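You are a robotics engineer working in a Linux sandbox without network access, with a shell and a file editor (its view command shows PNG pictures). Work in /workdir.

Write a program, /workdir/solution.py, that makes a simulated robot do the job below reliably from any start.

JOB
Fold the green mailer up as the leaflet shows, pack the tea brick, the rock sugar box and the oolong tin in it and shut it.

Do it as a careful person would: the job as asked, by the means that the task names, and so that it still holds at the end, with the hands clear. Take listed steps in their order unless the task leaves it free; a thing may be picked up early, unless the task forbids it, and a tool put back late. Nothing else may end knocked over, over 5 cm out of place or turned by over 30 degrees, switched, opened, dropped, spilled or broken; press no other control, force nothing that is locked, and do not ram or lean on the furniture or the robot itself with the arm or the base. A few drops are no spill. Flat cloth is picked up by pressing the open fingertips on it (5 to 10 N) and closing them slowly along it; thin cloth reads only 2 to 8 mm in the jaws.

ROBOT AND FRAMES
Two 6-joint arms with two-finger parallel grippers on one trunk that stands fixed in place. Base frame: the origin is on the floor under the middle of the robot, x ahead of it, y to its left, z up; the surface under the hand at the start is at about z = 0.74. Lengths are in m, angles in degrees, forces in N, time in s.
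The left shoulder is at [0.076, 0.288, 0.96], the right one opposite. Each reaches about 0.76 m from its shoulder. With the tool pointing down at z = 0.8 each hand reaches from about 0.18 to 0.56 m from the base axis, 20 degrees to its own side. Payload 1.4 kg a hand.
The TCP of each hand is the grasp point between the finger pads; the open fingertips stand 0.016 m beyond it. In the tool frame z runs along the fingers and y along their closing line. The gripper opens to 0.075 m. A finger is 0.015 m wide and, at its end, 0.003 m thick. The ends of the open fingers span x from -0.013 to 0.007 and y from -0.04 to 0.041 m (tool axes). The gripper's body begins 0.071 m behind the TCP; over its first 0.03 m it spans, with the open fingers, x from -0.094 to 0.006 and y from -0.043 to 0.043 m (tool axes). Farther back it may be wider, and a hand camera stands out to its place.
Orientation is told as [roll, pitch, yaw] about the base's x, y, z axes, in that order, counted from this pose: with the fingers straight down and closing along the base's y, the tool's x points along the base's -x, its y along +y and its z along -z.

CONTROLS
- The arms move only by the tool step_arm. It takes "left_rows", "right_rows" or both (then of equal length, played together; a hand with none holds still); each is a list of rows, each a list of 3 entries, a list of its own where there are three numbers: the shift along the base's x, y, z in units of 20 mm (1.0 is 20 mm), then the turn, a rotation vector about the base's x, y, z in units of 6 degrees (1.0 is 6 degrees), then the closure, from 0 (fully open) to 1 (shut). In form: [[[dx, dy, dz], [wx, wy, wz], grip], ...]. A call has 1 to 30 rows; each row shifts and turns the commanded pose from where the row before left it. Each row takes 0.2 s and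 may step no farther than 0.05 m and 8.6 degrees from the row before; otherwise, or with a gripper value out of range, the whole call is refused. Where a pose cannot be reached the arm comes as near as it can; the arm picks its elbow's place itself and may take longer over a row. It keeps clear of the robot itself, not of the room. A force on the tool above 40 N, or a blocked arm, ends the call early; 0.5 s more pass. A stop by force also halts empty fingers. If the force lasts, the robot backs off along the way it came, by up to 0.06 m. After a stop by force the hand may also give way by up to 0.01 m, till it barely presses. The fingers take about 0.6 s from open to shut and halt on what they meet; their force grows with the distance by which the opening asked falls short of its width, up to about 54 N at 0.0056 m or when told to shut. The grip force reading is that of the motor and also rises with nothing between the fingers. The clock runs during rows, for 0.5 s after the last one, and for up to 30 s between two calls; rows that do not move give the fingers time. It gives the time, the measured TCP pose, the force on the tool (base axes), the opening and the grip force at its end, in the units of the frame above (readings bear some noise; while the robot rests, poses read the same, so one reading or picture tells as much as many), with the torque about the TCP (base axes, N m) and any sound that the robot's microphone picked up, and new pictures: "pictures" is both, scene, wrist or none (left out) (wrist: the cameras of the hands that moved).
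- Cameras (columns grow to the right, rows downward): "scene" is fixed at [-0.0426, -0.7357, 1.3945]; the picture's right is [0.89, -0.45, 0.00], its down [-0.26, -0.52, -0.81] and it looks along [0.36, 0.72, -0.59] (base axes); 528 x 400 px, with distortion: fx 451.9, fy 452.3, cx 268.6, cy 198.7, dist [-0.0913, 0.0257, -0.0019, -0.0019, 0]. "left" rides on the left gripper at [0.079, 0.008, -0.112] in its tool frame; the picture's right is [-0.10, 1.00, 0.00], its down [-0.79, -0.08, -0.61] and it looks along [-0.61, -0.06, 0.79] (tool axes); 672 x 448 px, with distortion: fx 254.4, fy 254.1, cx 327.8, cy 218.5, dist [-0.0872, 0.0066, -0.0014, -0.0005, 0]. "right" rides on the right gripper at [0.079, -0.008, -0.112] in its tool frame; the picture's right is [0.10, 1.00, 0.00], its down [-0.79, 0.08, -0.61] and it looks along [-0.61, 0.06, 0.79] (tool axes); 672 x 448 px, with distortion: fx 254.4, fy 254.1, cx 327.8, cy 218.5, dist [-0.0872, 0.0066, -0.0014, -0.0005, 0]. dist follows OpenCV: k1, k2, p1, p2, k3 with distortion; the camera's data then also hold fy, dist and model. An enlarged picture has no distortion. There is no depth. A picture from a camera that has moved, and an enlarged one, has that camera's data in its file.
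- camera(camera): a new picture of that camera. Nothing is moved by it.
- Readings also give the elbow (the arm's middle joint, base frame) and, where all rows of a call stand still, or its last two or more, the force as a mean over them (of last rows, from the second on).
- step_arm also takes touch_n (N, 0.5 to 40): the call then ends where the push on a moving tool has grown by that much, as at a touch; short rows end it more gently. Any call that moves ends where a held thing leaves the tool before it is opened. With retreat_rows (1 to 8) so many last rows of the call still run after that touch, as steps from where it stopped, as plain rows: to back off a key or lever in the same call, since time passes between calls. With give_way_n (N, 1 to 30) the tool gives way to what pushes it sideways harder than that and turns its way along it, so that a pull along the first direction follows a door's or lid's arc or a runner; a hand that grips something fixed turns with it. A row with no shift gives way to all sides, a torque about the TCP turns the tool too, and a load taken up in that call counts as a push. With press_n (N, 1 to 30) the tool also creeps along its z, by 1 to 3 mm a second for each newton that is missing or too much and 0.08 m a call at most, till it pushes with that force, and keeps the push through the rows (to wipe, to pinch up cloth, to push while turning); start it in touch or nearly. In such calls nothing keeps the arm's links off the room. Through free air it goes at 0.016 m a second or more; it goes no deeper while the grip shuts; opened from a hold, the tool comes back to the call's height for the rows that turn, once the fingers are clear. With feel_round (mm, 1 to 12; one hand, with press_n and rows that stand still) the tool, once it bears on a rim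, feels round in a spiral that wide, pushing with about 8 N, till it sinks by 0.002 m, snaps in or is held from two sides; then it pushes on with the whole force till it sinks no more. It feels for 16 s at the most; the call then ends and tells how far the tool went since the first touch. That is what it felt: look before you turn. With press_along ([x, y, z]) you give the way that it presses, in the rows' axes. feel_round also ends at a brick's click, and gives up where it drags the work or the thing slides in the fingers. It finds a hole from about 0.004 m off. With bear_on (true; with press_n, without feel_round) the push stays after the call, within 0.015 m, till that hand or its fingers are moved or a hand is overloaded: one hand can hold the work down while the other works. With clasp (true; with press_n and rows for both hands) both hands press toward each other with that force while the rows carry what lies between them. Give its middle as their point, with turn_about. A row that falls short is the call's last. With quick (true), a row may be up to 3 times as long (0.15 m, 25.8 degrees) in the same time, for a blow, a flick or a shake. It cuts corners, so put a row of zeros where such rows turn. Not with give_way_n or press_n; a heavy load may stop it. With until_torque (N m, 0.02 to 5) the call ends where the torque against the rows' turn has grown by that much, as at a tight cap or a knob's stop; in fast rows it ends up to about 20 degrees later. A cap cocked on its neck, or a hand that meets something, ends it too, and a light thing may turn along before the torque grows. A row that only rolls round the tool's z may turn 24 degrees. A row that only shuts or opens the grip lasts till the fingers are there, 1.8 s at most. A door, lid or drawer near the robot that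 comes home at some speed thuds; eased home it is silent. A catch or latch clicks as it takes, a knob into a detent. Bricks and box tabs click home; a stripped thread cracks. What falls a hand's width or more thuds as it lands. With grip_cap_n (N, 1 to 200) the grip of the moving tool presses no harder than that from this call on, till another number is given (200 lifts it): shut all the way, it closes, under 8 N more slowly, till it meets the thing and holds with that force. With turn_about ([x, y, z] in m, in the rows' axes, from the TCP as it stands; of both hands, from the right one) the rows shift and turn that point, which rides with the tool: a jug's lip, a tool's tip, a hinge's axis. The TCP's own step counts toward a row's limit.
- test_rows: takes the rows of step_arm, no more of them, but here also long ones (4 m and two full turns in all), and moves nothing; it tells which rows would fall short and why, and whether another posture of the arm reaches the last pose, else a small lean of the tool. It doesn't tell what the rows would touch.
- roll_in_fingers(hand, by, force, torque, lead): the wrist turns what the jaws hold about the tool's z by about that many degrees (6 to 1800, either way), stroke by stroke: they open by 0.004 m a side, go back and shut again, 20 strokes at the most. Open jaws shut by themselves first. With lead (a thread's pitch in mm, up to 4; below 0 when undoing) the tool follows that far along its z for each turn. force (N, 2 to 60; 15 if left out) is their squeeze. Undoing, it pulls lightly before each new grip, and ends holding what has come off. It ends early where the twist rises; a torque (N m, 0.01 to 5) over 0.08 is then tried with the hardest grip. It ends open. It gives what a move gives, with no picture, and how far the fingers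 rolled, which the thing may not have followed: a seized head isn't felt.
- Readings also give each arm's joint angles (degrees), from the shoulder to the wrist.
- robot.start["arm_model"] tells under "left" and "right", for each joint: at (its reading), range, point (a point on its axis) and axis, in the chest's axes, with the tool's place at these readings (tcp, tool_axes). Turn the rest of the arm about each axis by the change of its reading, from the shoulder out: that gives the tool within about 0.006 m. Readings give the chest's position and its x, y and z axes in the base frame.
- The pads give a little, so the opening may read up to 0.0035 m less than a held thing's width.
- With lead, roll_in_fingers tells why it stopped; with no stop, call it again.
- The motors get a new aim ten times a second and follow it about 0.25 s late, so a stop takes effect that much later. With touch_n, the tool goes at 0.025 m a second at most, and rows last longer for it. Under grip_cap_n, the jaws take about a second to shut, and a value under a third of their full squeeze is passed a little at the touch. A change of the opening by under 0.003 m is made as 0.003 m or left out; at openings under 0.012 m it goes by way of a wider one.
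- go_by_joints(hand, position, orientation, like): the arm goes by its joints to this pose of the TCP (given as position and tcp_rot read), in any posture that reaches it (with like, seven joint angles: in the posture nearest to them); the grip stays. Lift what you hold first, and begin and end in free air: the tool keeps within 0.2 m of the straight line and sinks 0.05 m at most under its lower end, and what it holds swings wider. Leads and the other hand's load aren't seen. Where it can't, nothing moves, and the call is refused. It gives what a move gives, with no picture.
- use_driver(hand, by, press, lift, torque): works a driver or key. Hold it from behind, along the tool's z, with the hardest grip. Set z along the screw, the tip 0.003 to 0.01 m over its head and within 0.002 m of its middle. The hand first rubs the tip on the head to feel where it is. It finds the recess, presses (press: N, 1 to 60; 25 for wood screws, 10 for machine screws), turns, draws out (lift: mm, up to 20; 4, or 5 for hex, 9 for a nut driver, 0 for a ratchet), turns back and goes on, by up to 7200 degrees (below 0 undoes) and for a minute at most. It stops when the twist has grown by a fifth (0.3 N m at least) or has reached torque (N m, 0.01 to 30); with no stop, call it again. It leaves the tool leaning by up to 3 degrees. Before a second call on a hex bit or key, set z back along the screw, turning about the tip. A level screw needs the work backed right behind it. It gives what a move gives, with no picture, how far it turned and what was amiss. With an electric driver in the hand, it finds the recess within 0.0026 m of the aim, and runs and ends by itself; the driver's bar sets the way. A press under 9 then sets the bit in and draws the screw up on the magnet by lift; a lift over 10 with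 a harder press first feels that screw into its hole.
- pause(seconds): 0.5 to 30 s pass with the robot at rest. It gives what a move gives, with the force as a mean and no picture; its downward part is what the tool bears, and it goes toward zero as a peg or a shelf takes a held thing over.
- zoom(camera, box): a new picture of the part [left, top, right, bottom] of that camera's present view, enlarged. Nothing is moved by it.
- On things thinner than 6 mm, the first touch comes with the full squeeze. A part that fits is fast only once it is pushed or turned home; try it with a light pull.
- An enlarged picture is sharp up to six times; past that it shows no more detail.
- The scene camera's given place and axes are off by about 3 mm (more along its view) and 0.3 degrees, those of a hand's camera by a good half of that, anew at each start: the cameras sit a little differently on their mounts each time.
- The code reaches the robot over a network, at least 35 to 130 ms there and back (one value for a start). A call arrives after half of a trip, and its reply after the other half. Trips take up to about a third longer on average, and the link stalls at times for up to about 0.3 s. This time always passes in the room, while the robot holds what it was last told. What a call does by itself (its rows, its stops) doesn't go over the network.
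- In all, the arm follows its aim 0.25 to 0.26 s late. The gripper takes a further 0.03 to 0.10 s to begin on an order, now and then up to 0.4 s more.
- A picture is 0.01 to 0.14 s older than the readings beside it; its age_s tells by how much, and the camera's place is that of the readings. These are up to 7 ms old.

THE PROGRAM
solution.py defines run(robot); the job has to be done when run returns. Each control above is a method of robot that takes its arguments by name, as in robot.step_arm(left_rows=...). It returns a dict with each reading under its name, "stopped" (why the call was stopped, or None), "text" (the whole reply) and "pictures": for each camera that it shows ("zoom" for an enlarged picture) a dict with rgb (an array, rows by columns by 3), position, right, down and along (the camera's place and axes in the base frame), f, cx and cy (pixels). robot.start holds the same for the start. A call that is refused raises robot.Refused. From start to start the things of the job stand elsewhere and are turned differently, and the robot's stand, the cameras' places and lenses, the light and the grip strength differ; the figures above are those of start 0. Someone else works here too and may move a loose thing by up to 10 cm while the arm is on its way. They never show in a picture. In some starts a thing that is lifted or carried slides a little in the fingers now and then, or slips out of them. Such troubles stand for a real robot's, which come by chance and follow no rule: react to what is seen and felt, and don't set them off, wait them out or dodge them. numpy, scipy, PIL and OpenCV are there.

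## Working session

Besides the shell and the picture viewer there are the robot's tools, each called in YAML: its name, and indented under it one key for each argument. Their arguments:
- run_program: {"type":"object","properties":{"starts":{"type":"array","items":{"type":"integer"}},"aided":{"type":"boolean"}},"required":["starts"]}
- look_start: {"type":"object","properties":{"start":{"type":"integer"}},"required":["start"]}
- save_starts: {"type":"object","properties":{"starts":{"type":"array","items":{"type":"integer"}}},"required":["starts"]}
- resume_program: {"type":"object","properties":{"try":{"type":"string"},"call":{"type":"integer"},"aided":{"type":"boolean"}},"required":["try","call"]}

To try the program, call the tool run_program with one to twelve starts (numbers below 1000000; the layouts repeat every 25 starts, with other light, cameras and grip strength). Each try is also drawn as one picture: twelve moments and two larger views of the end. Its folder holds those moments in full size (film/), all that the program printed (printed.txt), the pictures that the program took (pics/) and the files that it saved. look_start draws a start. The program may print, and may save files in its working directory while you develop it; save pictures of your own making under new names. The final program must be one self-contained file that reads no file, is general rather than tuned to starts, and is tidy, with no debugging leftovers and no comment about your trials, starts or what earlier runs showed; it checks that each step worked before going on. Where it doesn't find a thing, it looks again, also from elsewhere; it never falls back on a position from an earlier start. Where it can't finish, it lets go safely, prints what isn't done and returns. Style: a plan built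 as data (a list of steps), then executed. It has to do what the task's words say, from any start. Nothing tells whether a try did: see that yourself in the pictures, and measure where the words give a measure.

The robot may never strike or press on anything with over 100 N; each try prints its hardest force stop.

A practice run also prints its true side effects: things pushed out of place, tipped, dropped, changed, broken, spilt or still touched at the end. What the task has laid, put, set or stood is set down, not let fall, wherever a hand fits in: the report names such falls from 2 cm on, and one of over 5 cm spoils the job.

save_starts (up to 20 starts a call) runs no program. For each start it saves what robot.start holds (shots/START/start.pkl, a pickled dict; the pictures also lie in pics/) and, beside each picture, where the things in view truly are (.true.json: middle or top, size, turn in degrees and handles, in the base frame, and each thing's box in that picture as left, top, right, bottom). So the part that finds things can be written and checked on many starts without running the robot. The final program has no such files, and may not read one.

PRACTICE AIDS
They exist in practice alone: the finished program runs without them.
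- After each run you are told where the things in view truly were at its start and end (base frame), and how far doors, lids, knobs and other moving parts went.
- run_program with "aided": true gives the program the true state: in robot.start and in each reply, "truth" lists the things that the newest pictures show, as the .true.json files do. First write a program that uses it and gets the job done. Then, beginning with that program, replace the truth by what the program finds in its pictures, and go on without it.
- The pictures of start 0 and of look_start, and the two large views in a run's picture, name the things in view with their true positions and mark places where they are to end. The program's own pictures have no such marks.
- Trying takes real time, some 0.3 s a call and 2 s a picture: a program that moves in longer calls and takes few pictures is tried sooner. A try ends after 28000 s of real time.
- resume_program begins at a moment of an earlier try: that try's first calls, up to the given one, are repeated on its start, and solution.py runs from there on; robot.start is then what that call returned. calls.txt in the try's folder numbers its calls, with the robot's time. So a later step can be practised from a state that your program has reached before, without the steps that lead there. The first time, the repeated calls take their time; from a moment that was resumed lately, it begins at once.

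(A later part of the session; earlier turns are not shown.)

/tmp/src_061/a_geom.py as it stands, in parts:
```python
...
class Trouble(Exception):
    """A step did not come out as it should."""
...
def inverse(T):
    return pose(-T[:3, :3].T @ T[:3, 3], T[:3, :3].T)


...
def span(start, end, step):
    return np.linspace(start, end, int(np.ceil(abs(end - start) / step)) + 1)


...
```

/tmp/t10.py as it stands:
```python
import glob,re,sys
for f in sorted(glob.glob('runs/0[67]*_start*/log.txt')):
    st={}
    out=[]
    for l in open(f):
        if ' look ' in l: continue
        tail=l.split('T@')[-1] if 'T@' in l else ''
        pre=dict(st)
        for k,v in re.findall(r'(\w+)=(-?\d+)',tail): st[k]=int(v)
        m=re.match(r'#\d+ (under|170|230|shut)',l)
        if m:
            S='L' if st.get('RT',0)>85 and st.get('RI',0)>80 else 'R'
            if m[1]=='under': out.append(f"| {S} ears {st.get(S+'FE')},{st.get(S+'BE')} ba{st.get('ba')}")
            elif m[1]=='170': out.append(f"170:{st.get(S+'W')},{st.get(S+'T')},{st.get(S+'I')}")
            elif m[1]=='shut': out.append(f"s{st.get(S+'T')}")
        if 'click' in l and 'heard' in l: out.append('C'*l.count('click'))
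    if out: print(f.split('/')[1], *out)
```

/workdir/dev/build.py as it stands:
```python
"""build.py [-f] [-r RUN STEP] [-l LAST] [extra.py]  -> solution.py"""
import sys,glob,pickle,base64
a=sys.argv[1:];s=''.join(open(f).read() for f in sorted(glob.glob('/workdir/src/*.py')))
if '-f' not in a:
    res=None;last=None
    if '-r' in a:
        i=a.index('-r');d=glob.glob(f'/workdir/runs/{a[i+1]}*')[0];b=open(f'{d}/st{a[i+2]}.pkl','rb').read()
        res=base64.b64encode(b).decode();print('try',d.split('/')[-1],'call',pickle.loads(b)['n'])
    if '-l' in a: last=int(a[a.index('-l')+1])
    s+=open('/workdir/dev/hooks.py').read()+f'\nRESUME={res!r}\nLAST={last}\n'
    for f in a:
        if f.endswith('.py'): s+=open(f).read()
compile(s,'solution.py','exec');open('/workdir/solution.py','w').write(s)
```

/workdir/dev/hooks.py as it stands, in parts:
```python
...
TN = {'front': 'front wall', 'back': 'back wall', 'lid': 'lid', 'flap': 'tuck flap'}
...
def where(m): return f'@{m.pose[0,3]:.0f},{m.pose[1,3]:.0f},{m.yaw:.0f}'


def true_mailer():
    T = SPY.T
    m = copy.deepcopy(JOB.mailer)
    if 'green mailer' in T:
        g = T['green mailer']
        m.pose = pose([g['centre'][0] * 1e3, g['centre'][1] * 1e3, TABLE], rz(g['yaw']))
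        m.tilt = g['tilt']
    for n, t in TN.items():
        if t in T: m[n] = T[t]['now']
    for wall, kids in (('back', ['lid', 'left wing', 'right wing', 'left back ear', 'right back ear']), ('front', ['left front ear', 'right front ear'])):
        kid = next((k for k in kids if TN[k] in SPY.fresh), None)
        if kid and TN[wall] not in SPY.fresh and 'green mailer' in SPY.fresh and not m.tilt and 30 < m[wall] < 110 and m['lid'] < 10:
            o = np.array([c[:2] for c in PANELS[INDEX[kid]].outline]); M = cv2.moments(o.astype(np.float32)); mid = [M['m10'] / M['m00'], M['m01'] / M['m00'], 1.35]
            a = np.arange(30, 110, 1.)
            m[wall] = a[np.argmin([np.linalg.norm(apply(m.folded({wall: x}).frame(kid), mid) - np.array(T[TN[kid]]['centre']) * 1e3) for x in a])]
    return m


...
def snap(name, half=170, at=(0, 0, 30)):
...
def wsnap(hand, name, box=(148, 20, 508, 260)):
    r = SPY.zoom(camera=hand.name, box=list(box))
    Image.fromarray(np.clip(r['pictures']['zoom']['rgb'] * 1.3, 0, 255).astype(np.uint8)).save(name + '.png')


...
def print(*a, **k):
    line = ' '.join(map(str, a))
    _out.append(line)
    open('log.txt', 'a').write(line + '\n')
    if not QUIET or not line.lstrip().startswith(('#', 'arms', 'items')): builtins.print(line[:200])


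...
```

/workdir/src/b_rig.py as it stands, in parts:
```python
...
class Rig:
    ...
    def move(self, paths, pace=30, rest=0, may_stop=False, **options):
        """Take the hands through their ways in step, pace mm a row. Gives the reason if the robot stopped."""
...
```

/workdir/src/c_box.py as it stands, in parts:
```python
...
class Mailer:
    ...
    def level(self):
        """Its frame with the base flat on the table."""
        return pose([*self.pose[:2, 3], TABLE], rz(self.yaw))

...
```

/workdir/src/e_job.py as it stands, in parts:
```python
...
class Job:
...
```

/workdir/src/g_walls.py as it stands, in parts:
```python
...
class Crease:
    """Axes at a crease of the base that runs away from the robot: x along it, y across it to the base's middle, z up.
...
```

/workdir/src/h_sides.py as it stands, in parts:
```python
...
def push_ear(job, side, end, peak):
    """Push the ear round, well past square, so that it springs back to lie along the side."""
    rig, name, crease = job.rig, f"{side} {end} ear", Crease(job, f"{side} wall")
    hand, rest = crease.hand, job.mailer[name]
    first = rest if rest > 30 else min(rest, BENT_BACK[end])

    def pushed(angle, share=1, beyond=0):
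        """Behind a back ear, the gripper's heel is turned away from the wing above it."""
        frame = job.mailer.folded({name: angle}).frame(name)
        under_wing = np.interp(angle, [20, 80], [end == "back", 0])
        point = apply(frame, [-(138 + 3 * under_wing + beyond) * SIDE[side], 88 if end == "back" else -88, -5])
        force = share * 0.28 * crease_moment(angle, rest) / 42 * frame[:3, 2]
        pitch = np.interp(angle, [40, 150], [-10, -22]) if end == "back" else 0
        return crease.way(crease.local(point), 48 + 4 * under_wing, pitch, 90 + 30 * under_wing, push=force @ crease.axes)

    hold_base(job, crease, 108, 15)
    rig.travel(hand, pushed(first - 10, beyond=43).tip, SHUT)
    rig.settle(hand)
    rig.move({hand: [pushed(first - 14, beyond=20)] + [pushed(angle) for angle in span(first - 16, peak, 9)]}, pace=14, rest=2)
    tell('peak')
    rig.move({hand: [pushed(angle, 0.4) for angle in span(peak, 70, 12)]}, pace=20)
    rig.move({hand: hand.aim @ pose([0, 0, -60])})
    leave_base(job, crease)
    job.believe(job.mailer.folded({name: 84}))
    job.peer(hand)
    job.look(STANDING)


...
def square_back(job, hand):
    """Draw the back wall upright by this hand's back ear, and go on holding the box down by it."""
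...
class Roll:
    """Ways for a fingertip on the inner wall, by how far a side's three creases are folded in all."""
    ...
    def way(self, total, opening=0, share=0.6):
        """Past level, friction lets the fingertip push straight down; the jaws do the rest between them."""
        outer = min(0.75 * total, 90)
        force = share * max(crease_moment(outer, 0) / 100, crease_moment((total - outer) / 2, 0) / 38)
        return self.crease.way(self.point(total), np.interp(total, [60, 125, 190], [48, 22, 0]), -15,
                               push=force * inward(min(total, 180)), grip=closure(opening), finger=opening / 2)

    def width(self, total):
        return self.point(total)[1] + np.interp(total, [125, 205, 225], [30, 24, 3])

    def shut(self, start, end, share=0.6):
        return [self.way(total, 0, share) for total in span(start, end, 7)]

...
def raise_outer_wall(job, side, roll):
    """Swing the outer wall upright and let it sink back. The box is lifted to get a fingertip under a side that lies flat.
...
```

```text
truly, parts that move: green mailer left front ear turns from 90 (shut) to 0 (open) degrees: -0 at the start, -57.8 to 164.3 on the way, 84.6 at the end; green mailer left wall top turns from 90 (shut) to 0 (open) degrees: 0 at the start, 0 to 0 on the way, 0 at the end; green mailer left outer wall turns from 90 (shut) to 0 (open) degrees: -0 at the start, -0 to 1.9 on the way, 0.7 at the end; green mailer left inner wall turns from 90 (shut) to 0 (open) degrees: 0 at the start, 0 to 0 on the way, 0 at the end; green mailer front wall turns from 90 (shut) to 0 (open) degrees: 0 at the start, 0 to 155 on the way, 65.5 at the end; green mailer right front ear turns from 90 (shut) to 0 (open) degrees: -0 at the start, -57.8 to 170.1 on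 the way, 69.6 at the end; green mailer left back ear turns from 90 (shut) to 0 (open) degrees: 0 at the start, -18.7 to 154.1 on the way, 68.9 at the end; green mailer right outer wall turns from 90 (shut) to 0 (open) degrees: -0 at the start, -0 to 90.5 on the way, 17.5 at the end
roll the right side wall over till it clicks: the inner wall sprang back
roll the right side wall over till it clicks: the inner wall sprang back
roll the right side wall over till it clicks: the inner wall sprang back
FAILED at 14 roll the right side wall over till it clicks
END fr=66 ba=74 li=-6 LFE=85 LBE=69 RFE=70 RBE=84 RW=18 RT=32 RI=73 RG=5

start 112: the program ran to its end; ended at 1305 s after 482 calls; force stops 0; side effects: none; picture: runs/075_start112/film.png
truly, at the start (base frame, m): green mailer middle [0.436, -0.062, 0.741], turned -20.0 degrees; tea brick middle [0.296, -0.271, 0.749], turned 143.0 degrees; green mailer inside top [0.437, -0.059, 0.743], turned -20.0 degrees; rock sugar box middle [0.453, -0.312, 0.75], turned -87.0 degrees; oolong tin middle [0.36, 0.334, 0.75], turned -117.0 degrees; green mailer left back ear middle [0.351, 0.06, 0.741], turned to 0.0 degrees (shut 90.0, open 0.0); green mailer left lid wing middle [0.393, 0.14, 0.741], turned to 0.0 degrees (shut 90.0, open 0.0); green mailer left wall top middle [0.286, -0.009, 0.741], turned to 0.0 degrees (shut 90.0, open 0.0); green mailer left inner wall middle [0.256, 0.002, 0.741], turned to 0.0 degrees (shut 90.0, open 0.0); green mailer left outer wall middle [0.316, -0.019, 0.741], turned to -0.0 degrees (shut 90.0, open 0.0); green mailer back wall middle [0.466, 0.021, 0.741], turned to -0.0 degrees (shut 90.0, open 0.0); green mailer lid middle [0.495, 0.102, 0.741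], turned to -0.0 degrees (shut 90.0, open 0.0); green mailer left front ear middle [0.293, -0.103, 0.741], turned to -0.0 degrees (shut 90.0, open 0.0); green mailer front wall middle [0.407, -0.145, 0.741], turned to 0.0 degrees (shut 90.0, open 0.0); green mailer tuck flap middle [0.523, 0.18, 0.741], turned to -0.0 degrees (shut 90.0, open 0.0); green mailer right lid wing middle [0.597, 0.067, 0.741], turned to 0.0 degrees (shut 90.0, open 0.0)
truly, at the end (base frame, m): green mailer middle [0.446, -0.005, 0.741], turned -89.0 degrees; tea brick middle [0.496, -0.383, 0.749], turned 178.0 degrees; green mailer inside top [0.45, -0.005, 0.743], turned -89.0 degrees; rock sugar box middle [0.387, -0.38, 0.75], turned 178.0 degrees; oolong tin middle [0.36, 0.334, 0.75], turned -117.0 degrees; green mailer right inner wall middle [0.449, -0.135, 0.796], turned to 73.2 degrees (shut 90.0, open 0.0); green mailer right lid wing middle [0.548, -0.111, 0.851], turned to -1.4 degrees (shut 90.0, open 0.0); green mailer right wall top middle [0.449, -0.155, 0.774], turned to 34.3 degrees (shut 90.0, open 0.0); green mailer right front ear middle [0.413, -0.1, 0.771], turned to 91.3 degrees (shut 90.0, open 0.0); green mailer right outer wall middle [0.449, -0.128, 0.756], turned to 29.9 degrees (shut 90.0, open 0.0); green mailer right back ear middle [0.492, -0.1, 0.776], turned to 87.7 degrees (shut 90.0, open 0.0); green mailer left inner wall middle [0.441, 0.187, 0.742], turned to 0.0 degrees (shut 90.0, open 0.0); green mailer left lid wing middle [0.543, 0.106, 0.851], turned to -0.6 degrees (shut 90.0, open 0.0); green mailer left wall top middle [0.442, 0.155, 0.742], turned to 0.1 degrees (shut 90.0, open 0.0); green mailer left front ear middle [0.408, 0.092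, 0.771], turned to 83.4 degrees (shut 90.0, open 0.0); green mailer left outer wall middle [0.443, 0.123, 0.742], turned to 0.4 degrees (shut 90.0, open 0.0)
truly, parts that move: green mailer left back ear turns from 90 (shut) to 0 (open) degrees: 0 at the start, -15.4 to 160 on the way, 83.6 at the end; green mailer left lid wing turns from 90 (shut) to 0 (open) degrees: 0 at the start, -0.6 to 0 on the way, -0.6 at the end; green mailer left wall top turns from 90 (shut) to 0 (open) degrees: 0 at the start, 0 to 0.1 on the way, 0.1 at the end; green mailer left inner wall turns from 90 (shut) to 0 (open) degrees: 0 at the start, 0 to 0 on the way, 0 at the end; green mailer left outer wall turns from 90 (shut) to 0 (open) degrees: -0 at the start, -0 to 1.5 on the way, 0.4 at the end; green mailer back wall turns from 90 (shut) to 0 (open) degrees: -0 at the start, -0 to 142.2 on the way, 70.1 at the end; green mailer lid turns from 90 (shut) to 0 (open) degrees: -0 at the start, -3.8 to 0.4 on the way, -0.9 at the end; green mailer left front ear turns from 90 (shut) to 0 (open) degrees: -0 at the start, -71.8 to 160.4 on the way, 83.4 at the end
roll the right side wall over till it clicks: the inner wall sprang back
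roll the right side wall over till it clicks: the inner wall sprang back
roll the right side wall over till it clicks: the inner wall sprang back
FAILED at 14 roll the right side wall over till it clicks
END fr=85 ba=70 LFE=83 LBE=84 RFE=91 RBE=88 RW=30 RT=34 RI=73 RG=-1

start 101: the program ran to its end; ended at 1364 s after 556 calls; force stops 0; side effects: none; picture: runs/075_start101/film.png
truly, at the start (base frame, m): green mailer middle [0.44, -0.079, 0.741], turned 1.0 degrees; tea brick middle [0.369, -0.382, 0.749], turned -7.0 degrees; green mailer inside top [0.44, -0.075, 0.743], turned 1.0 degrees; rock sugar box middle [0.478, -0.285, 0.75], turned -161.0 degrees; oolong tin middle [0.355, 0.316, 0.75], turned 75.0 degrees; green mailer left lid wing middle [0.33, 0.096, 0.741], turned to 0.0 degrees (shut 90.0, open 0.0); green mailer left back ear middle [0.318, 0.006, 0.741], turned to 0.0 degrees (shut 90.0, open 0.0); green mailer left wall top middle [0.28, -0.081, 0.741], turned to 0.0 degrees (shut 90.0, open 0.0); green mailer left inner wall middle [0.249, -0.081, 0.741], turned to 0.0 degrees (shut 90.0, open 0.0); green mailer left front ear middle [0.32, -0.167, 0.741], turned to -0.0 degrees (shut 90.0, open 0.0); green mailer left outer wall middle [0.313, -0.08, 0.741], turned to -0.0 degrees (shut 90.0, open 0.0); green mailer lid middle [0.438, 0.096, 0.741], turned to -0.0 degrees (shut 90.0, open 0.0); green mailer back wall middle [0.439, 0.009, 0.741], turned to -0.0 degrees (shut 90.0, open 0.0); green mailer tuck flap middle [0.437, 0.178, 0.741], turned to -0.0 degrees (shut 90.0, open 0.0); green mailer front wall middle [0.441, -0.167, 0.741], turned to 0.0 degrees (shut 90.0, open 0.0); green mailer right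 lid wing middle [0.547, 0.098, 0.741], turned to 0.0 degrees (shut 90.0, open 0.0)
truly, at the end (base frame, m): green mailer left wall top middle [0.426, 0.105, 0.799], turned to 93.2 degrees (shut 90.0, open 0.0); green mailer right wall top middle [0.437, -0.085, 0.799], turned to 92.4 degrees (shut 90.0, open 0.0); green mailer left outer wall middle [0.426, 0.108, 0.771], turned to 89.5 degrees (shut 90.0, open 0.0); green mailer left lid wing middle [0.427, 0.097, 0.776], turned to 88.9 degrees (shut 90.0, open 0.0); green mailer left inner wall middle [0.426, 0.101, 0.771], turned to 86.1 degrees (shut 90.0, open 0.0); green mailer right outer wall middle [0.437, -0.089, 0.771], turned to 89.5 degrees (shut 90.0, open 0.0); green mailer right lid wing middle [0.436, -0.078, 0.776], turned to 88.9 degrees (shut 90.0, open 0.0); green mailer right inner wall middle [0.436, -0.082, 0.771], turned to 86.9 degrees (shut 90.0, open 0.0); green mailer lid middle [0.432, 0.01, 0.797], turned to 91.2 degrees (shut 90.0, open 0.0); green mailer front wall middle [0.372, 0.006, 0.77], turned to 89.2 degrees (shut 90.0, open 0.0)
truly, parts that move: green mailer left lid wing turns from 90 (shut) to 0 (open) degrees: 0 at the start, 0 to 93.9 on the way, 88.9 at the end; green mailer left back ear turns from 90 (shut) to 0 (open) degrees: 0 at the start, -22 to 163.3 on the way, 89.5 at the end; green mailer left wall top turns from 90 (shut) to 0 (open) degrees: 0 at the start, 0 to 98.5 on the way, 93.2 at the end; green mailer left inner wall turns from 90 (shut) to 0 (open) degrees: 0 at the start, 0 to 110.9 on the way, 86.1 at the end; green mailer left front ear turns from 90 (shut) to 0 (open) degrees: -0 at the start, -71 to 162.2 on the way, 89.5 at the end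; green mailer left outer wall turns from 90 (shut) to 0 (open) degrees: -0 at the start, -0 to 90.5 on the way, 89.5 at the end; green mailer lid turns from 90 (shut) to 0 (open) degrees: -0 at the start, -6.9 to 91.2 on the way, 91.2 at the end; green mailer back wall turns from 90 (shut) to 0 (open) degrees: -0 at the start, -0.6 to 144.4 on the way, 91.3 at the end
END fr=89 ba=91 li=91 fl=88 LFE=90 LBE=90 LW=90 LT=93 LI=86 LG=89 RFE=90 RBE=90 RW=90 RT=92 RI=87 RG=89

start 103: the program ran to its end; ended at 1408 s after 574 calls; force stops 0; side effects: none; picture: runs/075_start103/film.png
truly, at the start (base frame, m): green mailer middle [0.333, -0.035, 0.741], turned -59.0 degrees; tea brick middle [0.303, -0.259, 0.749], turned -54.0 degrees; green mailer inside top [0.337, -0.033, 0.743], turned -59.0 degrees; rock sugar box middle [0.617, -0.127, 0.75], turned -76.0 degrees; oolong tin middle [0.358, 0.308, 0.75], turned 122.0 degrees; green mailer left back ear middle [0.345, 0.114, 0.741], turned to 0.0 degrees (shut 90.0, open 0.0); green mailer left outer wall middle [0.268, 0.075, 0.741], turned to -0.0 degrees (shut 90.0, open 0.0); green mailer left wall top middle [0.251, 0.102, 0.741], turned to 0.0 degrees (shut 90.0, open 0.0); green mailer left inner wall middle [0.235, 0.13, 0.741], turned to 0.0 degrees (shut 90.0, open 0.0); green mailer left lid wing middle [0.428, 0.148, 0.741], turned to 0.0 degrees (shut 90.0, open 0.0); green mailer right front ear middle [0.321, -0.183, 0.741], turned to -0.0 degrees (shut 90.0, open 0.0); green mailer back wall middle [0.409, 0.01, 0.741], turned to -0.0 degrees (shut 90.0, open 0.0); green mailer left front ear middle [0.197, 0.024, 0.741], turned to -0.0 degrees (shut 90.0, open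 0.0); green mailer front wall middle [0.258, -0.08, 0.741], turned to 0.0 degrees (shut 90.0, open 0.0); green mailer right outer wall middle [0.399, -0.144, 0.741], turned to -0.0 degrees (shut 90.0, open 0.0); green mailer lid middle [0.483, 0.055, 0.741], turned to -0.0 degrees (shut 90.0, open 0.0)
truly, at the end (base frame, m): green mailer left wall top middle [0.409, 0.101, 0.799], turned to 93.7 degrees (shut 90.0, open 0.0); green mailer right wall top middle [0.422, -0.089, 0.799], turned to 91.9 degrees (shut 90.0, open 0.0); green mailer left outer wall middle [0.408, 0.105, 0.771], turned to 89.5 degrees (shut 90.0, open 0.0); green mailer left lid wing middle [0.409, 0.093, 0.776], turned to 88.9 degrees (shut 90.0, open 0.0); green mailer left inner wall middle [0.409, 0.097, 0.771], turned to 85.6 degrees (shut 90.0, open 0.0); green mailer right outer wall middle [0.422, -0.092, 0.771], turned to 89.5 degrees (shut 90.0, open 0.0); green mailer right lid wing middle [0.421, -0.081, 0.776], turned to 88.9 degrees (shut 90.0, open 0.0); green mailer right inner wall middle [0.422, -0.085, 0.771], turned to 87.4 degrees (shut 90.0, open 0.0); green mailer lid middle [0.416, 0.006, 0.797], turned to 91.1 degrees (shut 90.0, open 0.0); green mailer front wall middle [0.356, 0.002, 0.77], turned to 89.2 degrees (shut 90.0, open 0.0)
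truly, parts that move: green mailer left back ear turns from 90 (shut) to 0 (open) degrees: 0 at the start, -17.8 to 155.9 on the way, 89.5 at the end; green mailer left outer wall turns from 90 (shut) to 0 (open) degrees: -0 at the start, -0 to 90.5 on the way, 89.5 at the end; green mailer left wall top turns from 90 (shut) to 0 (open) degrees: 0 at the start, 0 to 98.5 on the way, 93.7 at the end; green mailer left inner wall turns from 90 (shut) to 0 (open) degrees: 0 at the start, 0 to 110.6 on the way, 85.6 at the end; green mailer left lid wing turns from 90 (shut) to 0 (open) degrees: 0 at the start, -1.5 to 94.3 on the way, 88.9 at the end; green mailer right front ear turns from 90 (shut) to 0 (open) degrees: -0 at the start, -70.1 to 158.6 on the way, 89.5 at the end; green mailer back wall turns from 90 (shut) to 0 (open) degrees: -0 at the start, -0.1 to 142.8 on the way, 91.3 at the end; green mailer left front ear turns from 90 (shut) to 0 (open) degrees: -0 at the start, -70.1 to 164.6 on the way, 89.5 at the end
END fr=89 ba=91 li=91 fl=88 LFE=90 LBE=90 LW=90 LT=94 LI=86 LG=89 RFE=90 RBE=90 RW=90 RT=92 RI=87 RG=89

start 107: the program ran to its end; ended at 1089 s after 415 calls; force stops 1, the hardest at 40 N; side effects: none; picture: runs/075_start107/film.png
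truly, at the start (base frame, m): green mailer middle [0.363, 0.063, 0.741], turned -88.0 degrees; tea brick middle [0.432, -0.21, 0.749], turned -64.0 degrees; green mailer inside top [0.367, 0.063, 0.743], turned -88.0 degrees; rock sugar box middle [0.558, -0.197, 0.75], turned 8.0 degrees; oolong tin middle [0.446, 0.309, 0.75], turned -52.0 degrees; green mailer right inner wall middle [0.371, -0.128, 0.741], turned to 0.0 degrees (shut 90.0, open 0.0); green mailer front wall middle [0.275, 0.06, 0.741], turned to 0.0 degrees (shut 90.0, open 0.0); green mailer right wall top middle [0.369, -0.096, 0.741], turned to 0.0 degrees (shut 90.0, open 0.0); green mailer left front ear middle [0.271, 0.18, 0.741], turned to -0.0 degrees (shut 90.0, open 0.0); green mailer left outer wall middle [0.357, 0.191, 0.741], turned to -0.0 degrees (shut 90.0, open 0.0); green mailer right outer wall middle [0.368, -0.064, 0.741], turned to -0.0 degrees (shut 90.0, open 0.0); green mailer left wall top middle [0.356, 0.223, 0.741], turned to 0.0 degrees (shut 90.0, open 0.0); green mailer right front ear middle [0.281, -0.061, 0.741], turned to -0.0 degrees (shut 90.0, open 0.0); green mailer left inner wall middle [0.354, 0.255, 0.741], turned to 0.0 degrees (shut 90.0, open 0.0); green mailer left back ear middle [0.444, 0.188, 0.741], turned to 0.0 degrees (shut 90.0, open 0.0); green mailer back wall middle [0.451, 0.067, 0.741], turned to -0.0 degrees (shut 90.0, open 0.0)
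truly, at the end (base frame, m): green mailer middle [0.47, 0.18, 0.741], turned -112.0 degrees; tea brick middle [0.41, -0.375, 0.749], turned 0.0 degrees; green mailer inside top [0.474, 0.179, 0.743], turned -112.0 degrees; rock sugar box middle [0.513, -0.374, 0.75], turned 0.0 degrees; oolong tin middle [0.407, 0.37, 0.75], turned 27.0 degrees; green mailer right inner wall middle [0.415, 0.04, 0.818], turned to 1.4 degrees (shut 90.0, open 0.0); green mailer right wall top middle [0.42, 0.053, 0.79], turned to 10.7 degrees (shut 90.0, open 0.0); green mailer front wall middle [0.412, 0.203, 0.77], turned to 83.2 degrees (shut 90.0, open 0.0); green mailer right outer wall middle [0.427, 0.072, 0.764], turned to 51.3 degrees (shut 90.0, open 0.0); green mailer right front ear middle [0.4, 0.102, 0.772], turned to 82.8 degrees (shut 90.0, open 0.0); green mailer left front ear middle [0.472, 0.284, 0.772], turned to 85.2 degrees (shut 90.0, open 0.0); green mailer right back ear middle [0.473, 0.074, 0.775], turned to 84.2 degrees (shut 90.0, open 0.0); green mailer right lid wing middle [0.518, 0.045, 0.853], turned to -1.5 degrees (shut 90.0, open 0.0); green mailer lid middle [0.557, 0.146, 0.852], turned to -1.0 degrees (shut 90.0, open 0.0); green mailer tuck flap middle [0.58, 0.137, 0.931], turned to 1.3 degrees (shut 90.0, open 0.0); green mailer left lid wing middle [0.597, 0.247, 0.853], turned to 0.0 degrees (shut 90.0, open 0.0)
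truly, parts that move: green mailer right inner wall turns from 90 (shut) to 0 (open) degrees: 0 at the start, 0 to 13.1 on the way, 1.4 at the end; green mailer front wall turns from 90 (shut) to 0 (open) degrees: 0 at the start, 0 to 159.1 on the way, 83.2 at the end; green mailer right wall top turns from 90 (shut) to 0 (open) degrees: 0 at the start, 0 to 25.2 on the way, 10.7 at the end; green mailer left front ear turns from 90 (shut) to 0 (open) degrees: -0 at the start, -71.2 to 166.9 on the way, 85.2 at the end; green mailer left outer wall turns from 90 (shut) to 0 (open) degrees: -0 at the start, -0 to 1.6 on the way, 0.3 at the end; green mailer right outer wall turns from 90 (shut) to 0 (open) degrees: -0 at the start, -0 to 91 on the way, 51.3 at the end; green mailer left wall top turns from 90 (shut) to 0 (open) degrees: 0 at the start, 0 to 0 on the way, -0 at the end; green mailer right front ear turns from 90 (shut) to 0 (open) degrees: -0 at the start, -71.2 to 158.8 on the way, 82.8 at the end
roll the right side wall over till it clicks: the arm stopped: stopped in row 6 (right hand): the force on the tool passed its limit at 40 N (the readings are from after the stop); the commanded pose 
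roll the right side wall over till it clicks: the inner wall sprang back
roll the right side wall over till it clicks: a pose is out of reach
FAILED at 14 roll the right side wall over till it clicks
END fr=83 ba=73 li=-1 fl=1 LFE=85 LBE=80 RFE=83 RBE=84 RW=51 RT=11 RI=1 RG=-2

start 110: the program ran to its end; ended at 1364 s after 506 calls; force stops 1, the hardest at 40 N; side effects: none; picture: runs/075_start110/film.png
truly, at the start (base frame, m): green mailer middle [0.506, -0.041, 0.741], turned 45.0 degrees; tea brick middle [0.427, -0.316, 0.749], turned 25.0 degrees; green mailer inside top [0.503, -0.038, 0.743], turned 45.0 degrees; rock sugar box middle [0.437, -0.512, 0.75], turned 30.0 degrees; oolong tin middle [0.579, 0.237, 0.75], turned -28.0 degrees; green mailer tuck flap middle [0.325, 0.142, 0.741], turned to -0.0 degrees (shut 90.0, open 0.0); green mailer right lid wing middle [0.459, 0.16, 0.741], turned to 0.0 degrees (shut 90.0, open 0.0); green mailer lid middle [0.383, 0.083, 0.741], turned to -0.0 degrees (shut 90.0, open 0.0); green mailer right back ear middle [0.531, 0.106, 0.741], turned to 0.0 degrees (shut 90.0, open 0.0)
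truly, at the end (base frame, m): green mailer middle [0.43, -0.003, 0.741], turned -90.0 degrees; tea brick middle [0.382, -0.381, 0.749], turned -1.0 degrees; green mailer inside top [0.434, -0.003, 0.743], turned -90.0 degrees; rock sugar box middle [0.437, -0.512, 0.75], turned 30.0 degrees; oolong tin middle [0.401, 0.364, 0.75], turned -10.0 degrees; green mailer right lid wing middle [0.51, -0.112, 0.856], turned to -1.4 degrees (shut 90.0, open 0.0); green mailer right inner wall middle [0.429, -0.143, 0.788], turned to 75.0 degrees (shut 90.0, open 0.0); green mailer right wall top middle [0.429, -0.159, 0.763], turned to 34.2 degrees (shut 90.0, open 0.0); green mailer right front ear middle [0.387, -0.097, 0.776], turned to 91.3 degrees (shut 90.0, open 0.0); green mailer right outer wall middle [0.429, -0.129, 0.751], turned to 18.3 degrees (shut 90.0, open 0.0); green mailer right back ear middle [0.467, -0.099, 0.773], turned to 89.0 degrees (shut 90.0, open 0.0); green mailer left lid wing middle [0.511, 0.105, 0.856], turned to -1.5 degrees (shut 90.0, open 0.0); green mailer tuck flap middle [0.525, -0.004, 0.936], turned to -0.6 degrees (shut 90.0, open 0.0); green mailer left inner wall middle [0.431, 0.189, 0.742], turned to -0.0 degrees (shut 90.0, open 0.0); green mailer left front ear middle [0.388, 0.094, 0.776], turned to 85.3 degrees (shut 90.0, open 0.0); green mailer left wall top middle [0.431, 0.157, 0.742], turned to 0.0 degrees (shut 90.0, open 0.0)
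truly, parts that move: green mailer tuck flap turns from 90 (shut) to 0 (open) degrees: -0 at the start, -0.6 to 0.2 on the way, -0.6 at the end; green mailer right lid wing turns from 90 (shut) to 0 (open) degrees: 0 at the start, -3.6 to 0 on the way, -1.4 at the end; green mailer lid turns from 90 (shut) to 0 (open) degrees: -0 at the start, -4.5 to 0.3 on the way, -1.2 at the end; green mailer right back ear turns from 90 (shut) to 0 (open) degrees: 0 at the start, -6.2 to 161 on the way, 89 at the end; green mailer left inner wall turns from 90 (shut) to 0 (open) degrees: 0 at the start, 0 to 0 on the way, -0 at the end; green mailer left wall top turns from 90 (shut) to 0 (open) degrees: 0 at the start, 0 to 0 on the way, 0 at the end; green mailer left back ear turns from 90 (shut) to 0 (open) degrees: 0 at the start, -19.4 to 159.3 on the way, 82.2 at the end; green mailer left outer wall turns from 90 (shut) to 0 (open) degrees: -0 at the start, -0.5 to 0.9 on the way, 0 at the end
roll the right side wall over till it clicks: the inner wall sprang back
roll the right side wall over till it clicks: the inner wall sprang back
roll the right side wall over till it clicks: the inner wall sprang back
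FAILED at 14 roll the right side wall over till it clicks
END fr=74 ba=80 li=-1 LFE=85 LBE=82 LG=-2 RFE=91 RBE=89 RW=18 RT=34 RI=75 RG=-1

start 114: the program ran to its end; ended at 1435 s after 589 calls; force stops 0; side effects: none; picture: runs/075_start114/film.png
truly, at the start (base frame, m): green mailer middle [0.548, 0.028, 0.741], turned 107.0 degrees; tea brick middle [0.394, -0.37, 0.749], turned -131.0 degrees; green mailer inside top [0.545, 0.027, 0.743], turned 107.0 degrees; rock sugar box middle [0.568, -0.237, 0.75], turned -9.0 degrees; oolong tin middle [0.36, 0.18, 0.75], turned -128.0 degrees; green mailer right lid wing middle [0.349, 0.081, 0.741], turned to 0.0 degrees (shut 90.0, open 0.0); green mailer left lid wing middle [0.411, -0.126, 0.741], turned to 0.0 degrees (shut 90.0, open 0.0); green mailer right back ear middle [0.43, 0.119, 0.741], turned to 0.0 degrees (shut 90.0, open 0.0); green mailer lid middle [0.381, -0.022, 0.741], turned to -0.0 degrees (shut 90.0, open 0.0); green mailer tuck flap middle [0.302, -0.046, 0.741], turned to -0.0 degrees (shut 90.0, open 0.0); green mailer back wall middle [0.464, 0.003, 0.741], turned to -0.0 degrees (shut 90.0, open 0.0); green mailer left back ear middle [0.5, -0.113, 0.741], turned to 0.0 degrees (shut 90.0, open 0.0); green mailer right outer wall middle [0.512, 0.15, 0.741], turned to -0.0 degrees (shut 90.0, open 0.0); green mailer right wall top middle [0.502, 0.181, 0.741], turned to 0.0 degrees (shut 90.0, open 0.0); green mailer right inner wall middle [0.493, 0.212, 0.741], turned to 0.0 degrees (shut 90.0, open 0.0); green mailer left wall top middle [0.595, -0.125, 0.741], turned to 0.0 degrees (shut 90.0, open 0.0)
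truly, at the end (base frame, m): green mailer left wall top middle [0.425, 0.094, 0.799], turned to 93.2 degrees (shut 90.0, open 0.0); green mailer right wall top middle [0.431, -0.097, 0.799], turned to 91.7 degrees (shut 90.0, open 0.0); green mailer left outer wall middle [0.425, 0.097, 0.771], turned to 89.5 degrees (shut 90.0, open 0.0); green mailer left lid wing middle [0.425, 0.086, 0.776], turned to 88.9 degrees (shut 90.0, open 0.0); green mailer left inner wall middle [0.425, 0.09, 0.771], turned to 86.1 degrees (shut 90.0, open 0.0); green mailer right outer wall middle [0.431, -0.1, 0.771], turned to 89.5 degrees (shut 90.0, open 0.0); green mailer right lid wing middle [0.431, -0.089, 0.776], turned to 88.9 degrees (shut 90.0, open 0.0); green mailer right inner wall middle [0.431, -0.093, 0.771], turned to 87.6 degrees (shut 90.0, open 0.0); green mailer lid middle [0.428, -0.002, 0.797], turned to 91.1 degrees (shut 90.0, open 0.0); green mailer front wall middle [0.368, -0.004, 0.77], turned to 89.2 degrees (shut 90.0, open 0.0)
truly, parts that move: green mailer right lid wing turns from 90 (shut) to 0 (open) degrees: 0 at the start, -2.7 to 92.4 on the way, 88.9 at the end; green mailer left lid wing turns from 90 (shut) to 0 (open) degrees: 0 at the start, -1.2 to 93.7 on the way, 88.9 at the end; green mailer right back ear turns from 90 (shut) to 0 (open) degrees: 0 at the start, -16.8 to 164.5 on the way, 89.5 at the end; green mailer lid turns from 90 (shut) to 0 (open) degrees: -0 at the start, -4.2 to 91.1 on the way, 91.1 at the end; green mailer tuck flap turns from 90 (shut) to 0 (open) degrees: -0 at the start, -3.3 to 121.1 on the way, 88.5 at the end; green mailer back wall turns from 90 (shut) to 0 (open) degrees: -0 at the start, -0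 to 142.5 on the way, 91.3 at the end; green mailer left back ear turns from 90 (shut) to 0 (open) degrees: 0 at the start, -3.4 to 155.7 on the way, 89.5 at the end; green mailer right outer wall turns from 90 (shut) to 0 (open) degrees: -0 at the start, -0 to 90.5 on the way, 89.5 at the end
END fr=89 ba=91 li=91 fl=88 LFE=90 LBE=90 LW=90 LT=93 LI=86 LG=89 RFE=90 RBE=90 RW=90 RT=92 RI=88 RG=89

start 120: the program ran to its end; ended at 1575 s after 625 calls; force stops 2, the hardest at 40 N; side effects: none; picture: runs/075_start120/film.png
truly, at the start (base frame, m): green mailer middle [0.387, 0.025, 0.741], turned -178.0 degrees; tea brick middle [0.554, -0.354, 0.749], turned 33.0 degrees; green mailer inside top [0.387, 0.021, 0.743], turned -178.0 degrees; rock sugar box middle [0.374, -0.383, 0.75], turned -19.0 degrees; oolong tin middle [0.314, 0.211, 0.75], turned 109.0 degrees; green mailer right front ear middle [0.263, 0.108, 0.741], turned to -0.0 degrees (shut 90.0, open 0.0); green mailer front wall middle [0.384, 0.112, 0.741], turned to 0.0 degrees (shut 90.0, open 0.0); green mailer right outer wall middle [0.26, 0.021, 0.741], turned to -0.0 degrees (shut 90.0, open 0.0); green mailer right wall top middle [0.227, 0.02, 0.741], turned to -0.0 degrees (shut 90.0, open 0.0); green mailer right inner wall middle [0.195, 0.019, 0.741], turned to -0.0 degrees (shut 90.0, open 0.0); green mailer right back ear middle [0.269, -0.066, 0.741], turned to 0.0 degrees (shut 90.0, open 0.0); green mailer back wall middle [0.39, -0.063, 0.741], turned to -0.0 degrees (shut 90.0, open 0.0); green mailer left front ear middle [0.505, 0.115, 0.741], turned to -0.0 degrees (shut 90.0, open 0.0); green mailer left outer wall middle [0.514, 0.029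, 0.741], turned to -0.0 degrees (shut 90.0, open 0.0); green mailer left wall top middle [0.547, 0.03, 0.741], turned to 0.0 degrees (shut 90.0, open 0.0); green mailer left back ear middle [0.511, -0.058, 0.741], turned to 0.0 degrees (shut 90.0, open 0.0)
truly, at the end (base frame, m): green mailer right wall top middle [0.435, -0.095, 0.799], turned to 91.4 degrees (shut 90.0, open 0.0); green mailer left wall top middle [0.432, 0.096, 0.799], turned to 92.7 degrees (shut 90.0, open 0.0); green mailer right outer wall middle [0.435, -0.098, 0.771], turned to 89.5 degrees (shut 90.0, open 0.0); green mailer right lid wing middle [0.435, -0.087, 0.776], turned to 88.9 degrees (shut 90.0, open 0.0); green mailer right inner wall middle [0.435, -0.091, 0.771], turned to 87.9 degrees (shut 90.0, open 0.0); green mailer left outer wall middle [0.431, 0.099, 0.771], turned to 89.5 degrees (shut 90.0, open 0.0); green mailer left lid wing middle [0.432, 0.088, 0.776], turned to 88.9 degrees (shut 90.0, open 0.0); green mailer left inner wall middle [0.432, 0.092, 0.771], turned to 86.6 degrees (shut 90.0, open 0.0); green mailer lid middle [0.434, 0.001, 0.797], turned to 91.3 degrees (shut 90.0, open 0.0); green mailer front wall middle [0.374, -0.001, 0.77], turned to 89.3 degrees (shut 90.0, open 0.0)
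truly, parts that move: green mailer right front ear turns from 90 (shut) to 0 (open) degrees: -0 at the start, -73.3 to 161 on the way, 89.5 at the end; green mailer front wall turns from 90 (shut) to 0 (open) degrees: 0 at the start, 0 to 159.7 on the way, 89.3 at the end; green mailer right outer wall turns from 90 (shut) to 0 (open) degrees: -0 at the start, -0 to 90.9 on the way, 89.5 at the end; green mailer right wall top turns from 90 (shut) to 0 (open) degrees: -0 at the start, -0 to 97.5 on the way, 91.4 at the end; green mailer right inner wall turns from 90 (shut) to 0 (open) degrees: -0 at the start, -0 to 110.2 on the way, 87.9 at the end; green mailer right back ear turns from 90 (shut) to 0 (open) degrees: 0 at the start, -18.8 to 168.7 on the way, 89.5 at the end; green mailer back wall turns from 90 (shut) to 0 (open) degrees: -0 at the start, -0 to 143.2 on the way, 91.3 at the end; green mailer left front ear turns from 90 (shut) to 0 (open) degrees: -0 at the start, -73.3 to 163.6 on the way, 89.5 at the end
roll the right side wall over till it clicks: the inner wall sprang back
pack the rock sugar box: the arm stopped: stopped in row 3 (right hand): the held thing left the tool; the commanded pose is now the measured one
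END fr=89 ba=91 li=91 fl=88 LFE=90 LBE=90 LW=90 LT=93 LI=87 LG=89 RFE=90 RBE=90 RW=90 RT=91 RI=88 RG=89
```

```bash
cd /workdir
for s in 2 24 112 110 5 101 120; do echo == $s; awk '/\[13\]/{f=1} f&&/under|upright|sunk|squared|170|205|230|raised|shut/{print; if(/shut/) exit}' runs/075_start$s/log.txt | cut -c1-150; done; echo == 107; awk '/\[13\]/{f=1} f' runs/075_start107/log.txt | head -12 | cut -c1-200
```

```text
== 2
#340 under T@432,-6,-92 t20 fr=53 ba=58
#342 upright T@434,-7,-93 fr=89 RFE=90 RBE=93 RW=90 RT=20 RI=13
#346 sunk T@435,-7,-93 fr=85 RFE=83 RBE=88 RW=44 RT=6 RI=1
#352 squared [-5.3  1.4 -4.5] T@437,-7,-91 fr=87 ba=91 LBE=77
#354 170 T@432,-2,-94 fr=85 ba=90 LBE=80 RFE=90 RBE=90 RW=90 RT=29 RI=48 RG=-4
#356 205 [-2.3  0.1 -2.9] T@432,-2,-94 RI=90
#357 230 [ 5.4 -1.2  9.2] T@434,-2,-93 ba=91 LBE=80 RFE=89 RW=86 RT=26 RI=104
#359 raised [-9.7 21.  32.8] T@438,-2,-91 fr=84 ba=89 LBE=78 RFE=90 RW=90 RT=25 RI=112
#360 shut 8.3 [-12.7   7.7  25.4] T@437,0,-92 LBE=79 RT=56 RI=123
== 24
#313 under T@422,8,-89 t21 fr=47
#315 upright T@424,8,-88 fr=89 ba=56 RFE=90 RBE=92 RW=90 RT=14 RI=12
#319 sunk T@425,8,-88 fr=84 RFE=81 RBE=80 RW=44 RT=1 RI=1
#324 squared [-6.   5.  -4.3] T@427,9,-85 t1 ba=92 LFE=84 LBE=77 RW=43
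#326 170 T@426,9,-85 fr=85 ba=89 RFE=90 RBE=90 RW=90 RT=19 RI=55
#328 205 [ 0.2  0.7 -2.5] T@426,9,-85 ba=90 RI=93
#329 230 [ 0.6 -3.2  0.4] T@426,9,-85 ba=91 RFE=89 RW=86 RT=16 RI=120
#331 raised [-28.5  16.4  24. ] T@426,9,-85 ba=90 RW=88 RT=12 RI=128
#332 shut 17.9 [-27.5   7.   23.6] T@427,9,-85 ba=91 RFE=90 RW=90 RT=24 RI=136
== 112
#293 under T@438,-9,-92 t20 fr=52 ba=51
#295 upright T@442,-10,-92 fr=89 RFE=90 RBE=93 RW=90 RT=17 RI=13
#299 sunk T@443,-10,-92 fr=86 ba=52 RFE=82 RBE=85 RW=44 RT=4 RI=1
#307 squared [-3.5  3.5 -4.4] T@445,-9,-90 fr=87 ba=92 LFE=83
#309 170 T@442,-7,-92 fr=84 ba=91 LBE=85 RFE=90 RBE=90 RW=90 RT=27 RI=50
#311 205 [-1.3 -1.4 -4.2] T@442,-7,-92 fr=83 RW=89 RI=94
#312 230 [-0.8 -0.9 -5.8] T@442,-8,-91 ba=90 RFE=89 RW=88 RT=24 RI=119
#314 raised [-31.7  17.    7.1] T@443,-8,-91 t1 fr=84 ba=92 RW=89 RT=21 RI=125
#315 shut 8.4 [-33.    3.3   5.9] T@442,-7,-91 ba=90 RFE=90 RW=90 RT=56 RI=123
== 110
#320 under T@427,-10,-91 t21 fr=51
#322 upright T@430,-10,-91 fr=89 ba=60 RFE=90 RBE=92 RW=90 RT=15 RI=13
#326 sunk T@430,-10,-91 fr=86 RFE=82 RBE=84 RW=44 RT=3 RI=1
#334 squared [-4.5  1.7 -4.6] T@431,-9,-90 fr=87 ba=92 LFE=84 RW=43
#336 170 T@422,-3,-95 fr=85 ba=90 LBE=88 RFE=90 RBE=90 RW=90 RT=24 RI=47 RG=-4
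#338 205 [ 5.3 -1.9  9.4] T@422,-3,-95 fr=84 RFE=88 RW=84 RT=26 RI=82 RG=-2
#339 230 [11.7  7.8 12.3] T@423,-3,-95 fr=88 ba=89 RFE=112 RW=90 RT=19 RI=102 RG=-3
#341 raised [-27.6  19.8  10.4] T@427,-7,-92 t1 fr=86 ba=92 LBE=85 RFE=89 RW=89 RI=128
#342 shut 8.3 [-26.    4.7   9.9] T@428,-8,-91 t1 RW=90 RT=57 RI=123
== 5
#336 under T@422,-3,-90 t20 fr=52
#338 upright T@425,-3,-90 fr=90 RFE=90 RBE=93 RW=90 RT=18 RI=13
#342 sunk T@426,-3,-90 fr=86 RFE=86 RBE=85 RW=45 RT=5 RI=1
#350 squared [-5.   5.9 -8.5] T@426,2,-86 fr=87 ba=91 LFE=83 LBE=79
#352 170 T@418,7,-90 fr=88 LBE=84 RFE=90 RBE=90 RW=90 RT=57 RI=13
#354 205 [-1.   1.3  1.4] T@418,7,-90 RW=85 RT=90 RI=19
#355 230 [ 0.2  3.2 -2.2] T@419,4,-90 fr=86 LBE=82 RW=88 RT=98 RI=41
#357 raised [-29.7  19.6  10.4] T@422,2,-88 t1 LBE=80 RI=55
#358 shut 8.5 [-31.7   6.2   9.9] T@421,2,-88 fr=87 RW=90 RT=70 RI=110
== 101
#298 under T@436,7,-89 t20 fr=53 ba=60
#300 upright T@438,7,-89 fr=90 RFE=90 RBE=92 RW=90 RT=18 RI=13
#304 sunk T@438,7,-89 fr=86 RFE=84 RBE=84 RW=44 RT=5 RI=1
#310 squared [-2.2  0.9 -4.1] T@438,7,-89 ba=91
#312 170 T@430,13,-94 fr=84 LBE=91 RFE=90 RBE=90 RW=90 RT=59 RI=14 RG=-2
#314 205 [-1.6 -3.2  9.4] T@429,13,-94 fr=85 RFE=88 RW=78 RT=90 RI=13
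#315 230 [ 3.8  6.4 14. ] T@430,12,-93 fr=90 ba=90 RFE=110 RBE=91 RW=90 RT=79 RI=33
#317 raised [-26.9  20.6   9.7] T@435,11,-90 fr=87 ba=89 LBE=88 RFE=89 RBE=90 RW=89 RT=97 RI=54
#318 shut 8.6 [-26.6   8.2  11. ] T@435,13,-90 RW=90 RT=70 RI=110
== 120
#281 under T@438,7,-91 t19 fr=54
#283 upright T@440,6,-91 fr=89 ba=59 RFE=90 RBE=92 RW=90 RT=18 RI=13
#287 sunk T@444,3,-91 fr=87 RFE=84 RBE=89 RW=44 RT=5 RI=1
#293 squared [-7.2  5.7 -5. ] T@450,8,-84 ba=91 LFE=81 LBE=75
#295 170 T@437,23,-92 LBE=85 RFE=90 RBE=90 RW=90 RT=10 RI=4 RG=-2
#297 205 [ 38.8 -13.7  25.8] T@443,32,-90 ba=88 RT=11 RI=6
#298 230 [  0.3 -17.9  -4. ] T@440,32,-92 fr=85 ba=90 LBE=87 RFE=91 RBE=92 RT=17 RI=9
#300 raised [-32.8  -4.1  19.4] T@439,36,-93 fr=86 LBE=88 RFE=97 RBE=103 RT=22 RI=4
#301 shut 0.0 [-27.9   5.3  14.3] T@440,34,-92 fr=87 ba=89 LBE=88 RFE=91 RBE=92 RT=17 RI=7
== 107
#328 [13] fold the right front ear in (5s) @430,-3,-90 | T@445,-6,-90 RFE=83
#337 under T@440,-4,-90 t20 fr=52
#339 upright T@442,-4,-90 fr=89 ba=55 RFE=90 RBE=92 RW=90 RT=17 RI=13
#343 sunk T@444,-5,-90 fr=86 RFE=83 RBE=84 RW=44 RT=4 RI=1
#351 squared [-5.1  7.1 -7.8] T@448,-2,-85 ba=91 LFE=84 LBE=76
#353 170 T@436,12,-92 fr=84 LBE=84 RFE=90 RBE=90 RW=90 RT=8 RI=4
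#355 205 [ 34.2 -17.8  22.9] T@441,18,-90 fr=85 ba=87 RT=10 RI=7
  #356 stopped: stopped in row 6 (right hand): the force on the tool passed its limit at 40 N (the readings are from 
roll the right side wall over till it clicks: the arm stopped: stopped in row 6 (right hand): the force on the tool passed its limit at 40 N (the readings are from after the stop); the commanded pose 
#365 look s607 m0.10 d [-15.3   4.2] -0.4 RBE:91/84 RW:47/51 RT:-4/4 RI:15/1
#366 DRIFT right [-6.2  3.8 -3.7] 1.2 [0. 0. 0.] [0.1, -0.8, 0.2]
#372 under T@455,99,-100 fr=81 ba=73 fl=1 LBE=80 RFE=83 RBE=84 RW=51 RT=4 RI=1
```

```bash
cd /workdir; python3 /tmp/t10.py | grep -v "^06\|^071\|^074"; sed -i 's/0\[67\]\*/0[6-9]*/' /tmp/t10.py; grep -n "ear\|top\|inner\|wall" src/c_box.py | head -20 | cut -c1-220
cat > /tmp/x1.py <<'E'
QUIET=False
TRIES=1
def fine(tag, hand, crease):
    T=SPY.T; g=lambda n: T[TN[n]]['now'] if TN[n] in SPY.fresh else np.nan
    L=inverse(true_mailer().level())
    print('#',tag, np.array([g(n) for n in ('right wall','right top','right inner','right front ear','right back ear','front','back','lid','right wing')]), (hand.tip-hand.aim)[:3,3], SPY.last['right_ft_force'], where(true_mailer()))
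def roll_side(job, side):
    rig, crease = job.rig, Crease(job, f"{side} wall")
    hand, helper = crease.hand, crease.helper
    roll = Roll(crease)
    wait = raise_outer_wall(job, side, roll)
    square_back(job, helper)
    rig.move({hand: roll.shut(wait, 100)}, pace=16); fine(100,hand,crease)
    rig.move({hand: roll.shut(100, 125)}, pace=16); fine(125,hand,crease)
    rig.move({hand: [roll.way(roll.upright, o) for o in span(0, roll.width(roll.upright), 9)]}, pace=16); fine('open',hand,crease)
    for t in (132,139,146,153,160,170):
        rig.move({hand: roll.way(t, roll.width(t))}, pace=16); fine(t,hand,crease)
        if t in (146,170):
            snap(f'z{t}', 90, (100,0,60)); wsnap(hand, f'w{t}')
    raise Trouble('end')
Job.let_go=lambda s:None
E
python3 dev/build.py -r 075_start112 14 -l 15 /tmp/x1.py
```

```text
075_start101 | R ears 84,84 ba60 170:90,59,14 s70 CC | L ears 85,86 ba91 170:90,68,12 s69 CC s93
075_start103 | R ears 83,84 ba54 170:90,38,37 s69 CC | L ears 86,82 ba91 170:90,65,13 s70 CC s94
075_start107 | R ears 83,84 ba54 170:90,8,4 | R ears 83,84 ba73 170:90,9,3 s23
075_start110 | R ears 82,84 ba59 170:90,24,47 s57 s57 s57 s57 | R ears 82,84 ba79 170:37,38,86 s34 | R ears 91,89 ba64 170:35,40,86 s51
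075_start112 | R ears 82,85 ba51 170:90,27,50 s56 s56 s56 s57 | R ears 83,85 ba70 170:40,37,84 s34 | R ears 91,88 ba53 170:47,38,84 s38
075_start114 | R ears 84,86 ba54 170:90,52,23 s85 s69 s77 CC | L ears 87,82 ba91 170:90,62,13 s70 CC s79 s93
075_start120 | R ears 84,89 ba58 170:90,10,4 s17 | R ears 84,89 ba77 170:89,55,18 s70 CC | L ears 80,83 ba91 170:90,59,13 s92 s85 s69 CC s93
075_start2 | R ears 83,88 ba58 170:90,29,48 s56 s57 s57 s57 | R ears 83,88 ba77 170:76,34,88 s22 | R ears 83,88 ba78 170:65,37,81 s37
075_start24 | R ears 81,80 ba55 170:90,19,55 s24 s56 s57 s57 | R ears 81,81 ba73 170:38,36,86 s34 | R ears 90,84 ba57 170:23,34,76 s33
075_start5 | R ears 86,85 ba51 170:90,57,13 s70 CC | L ears 83,80 ba91 170:90,68,13 s73 CC s94
2:# Its frame: origin under the middle of the base, x to the right side wall, y to the lid.
25:        Panel("front ear", "front", (96, 0), (0, -1),
27:        Panel("back ear", "back", (96, 0), (0, -1),
29:        Panel("wall", "base", (98, 0), (0, -1), [(98, -60.5), (156.6, -60.5, 0), (156.6, 60.5), (98, 60.5, 0)]),
30:        Panel("top", "wall", (156.6, 0), (0, -1), [(156.6, -57), (163, -56.6, 0), (163, 56.6), (156.6, 57, 0)]),
31:        Panel("inner", "top", (163, 0), (0, -1),
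187:def nearest_card(frames, eye, points):
211:    beyond = nearest_card(frames, eye, points + across * (CARD + 2 * pixel)[:, None])
212:    within = nearest_card(frames, eye, points - outward * 1.5)
try 075_start112 call 286
```

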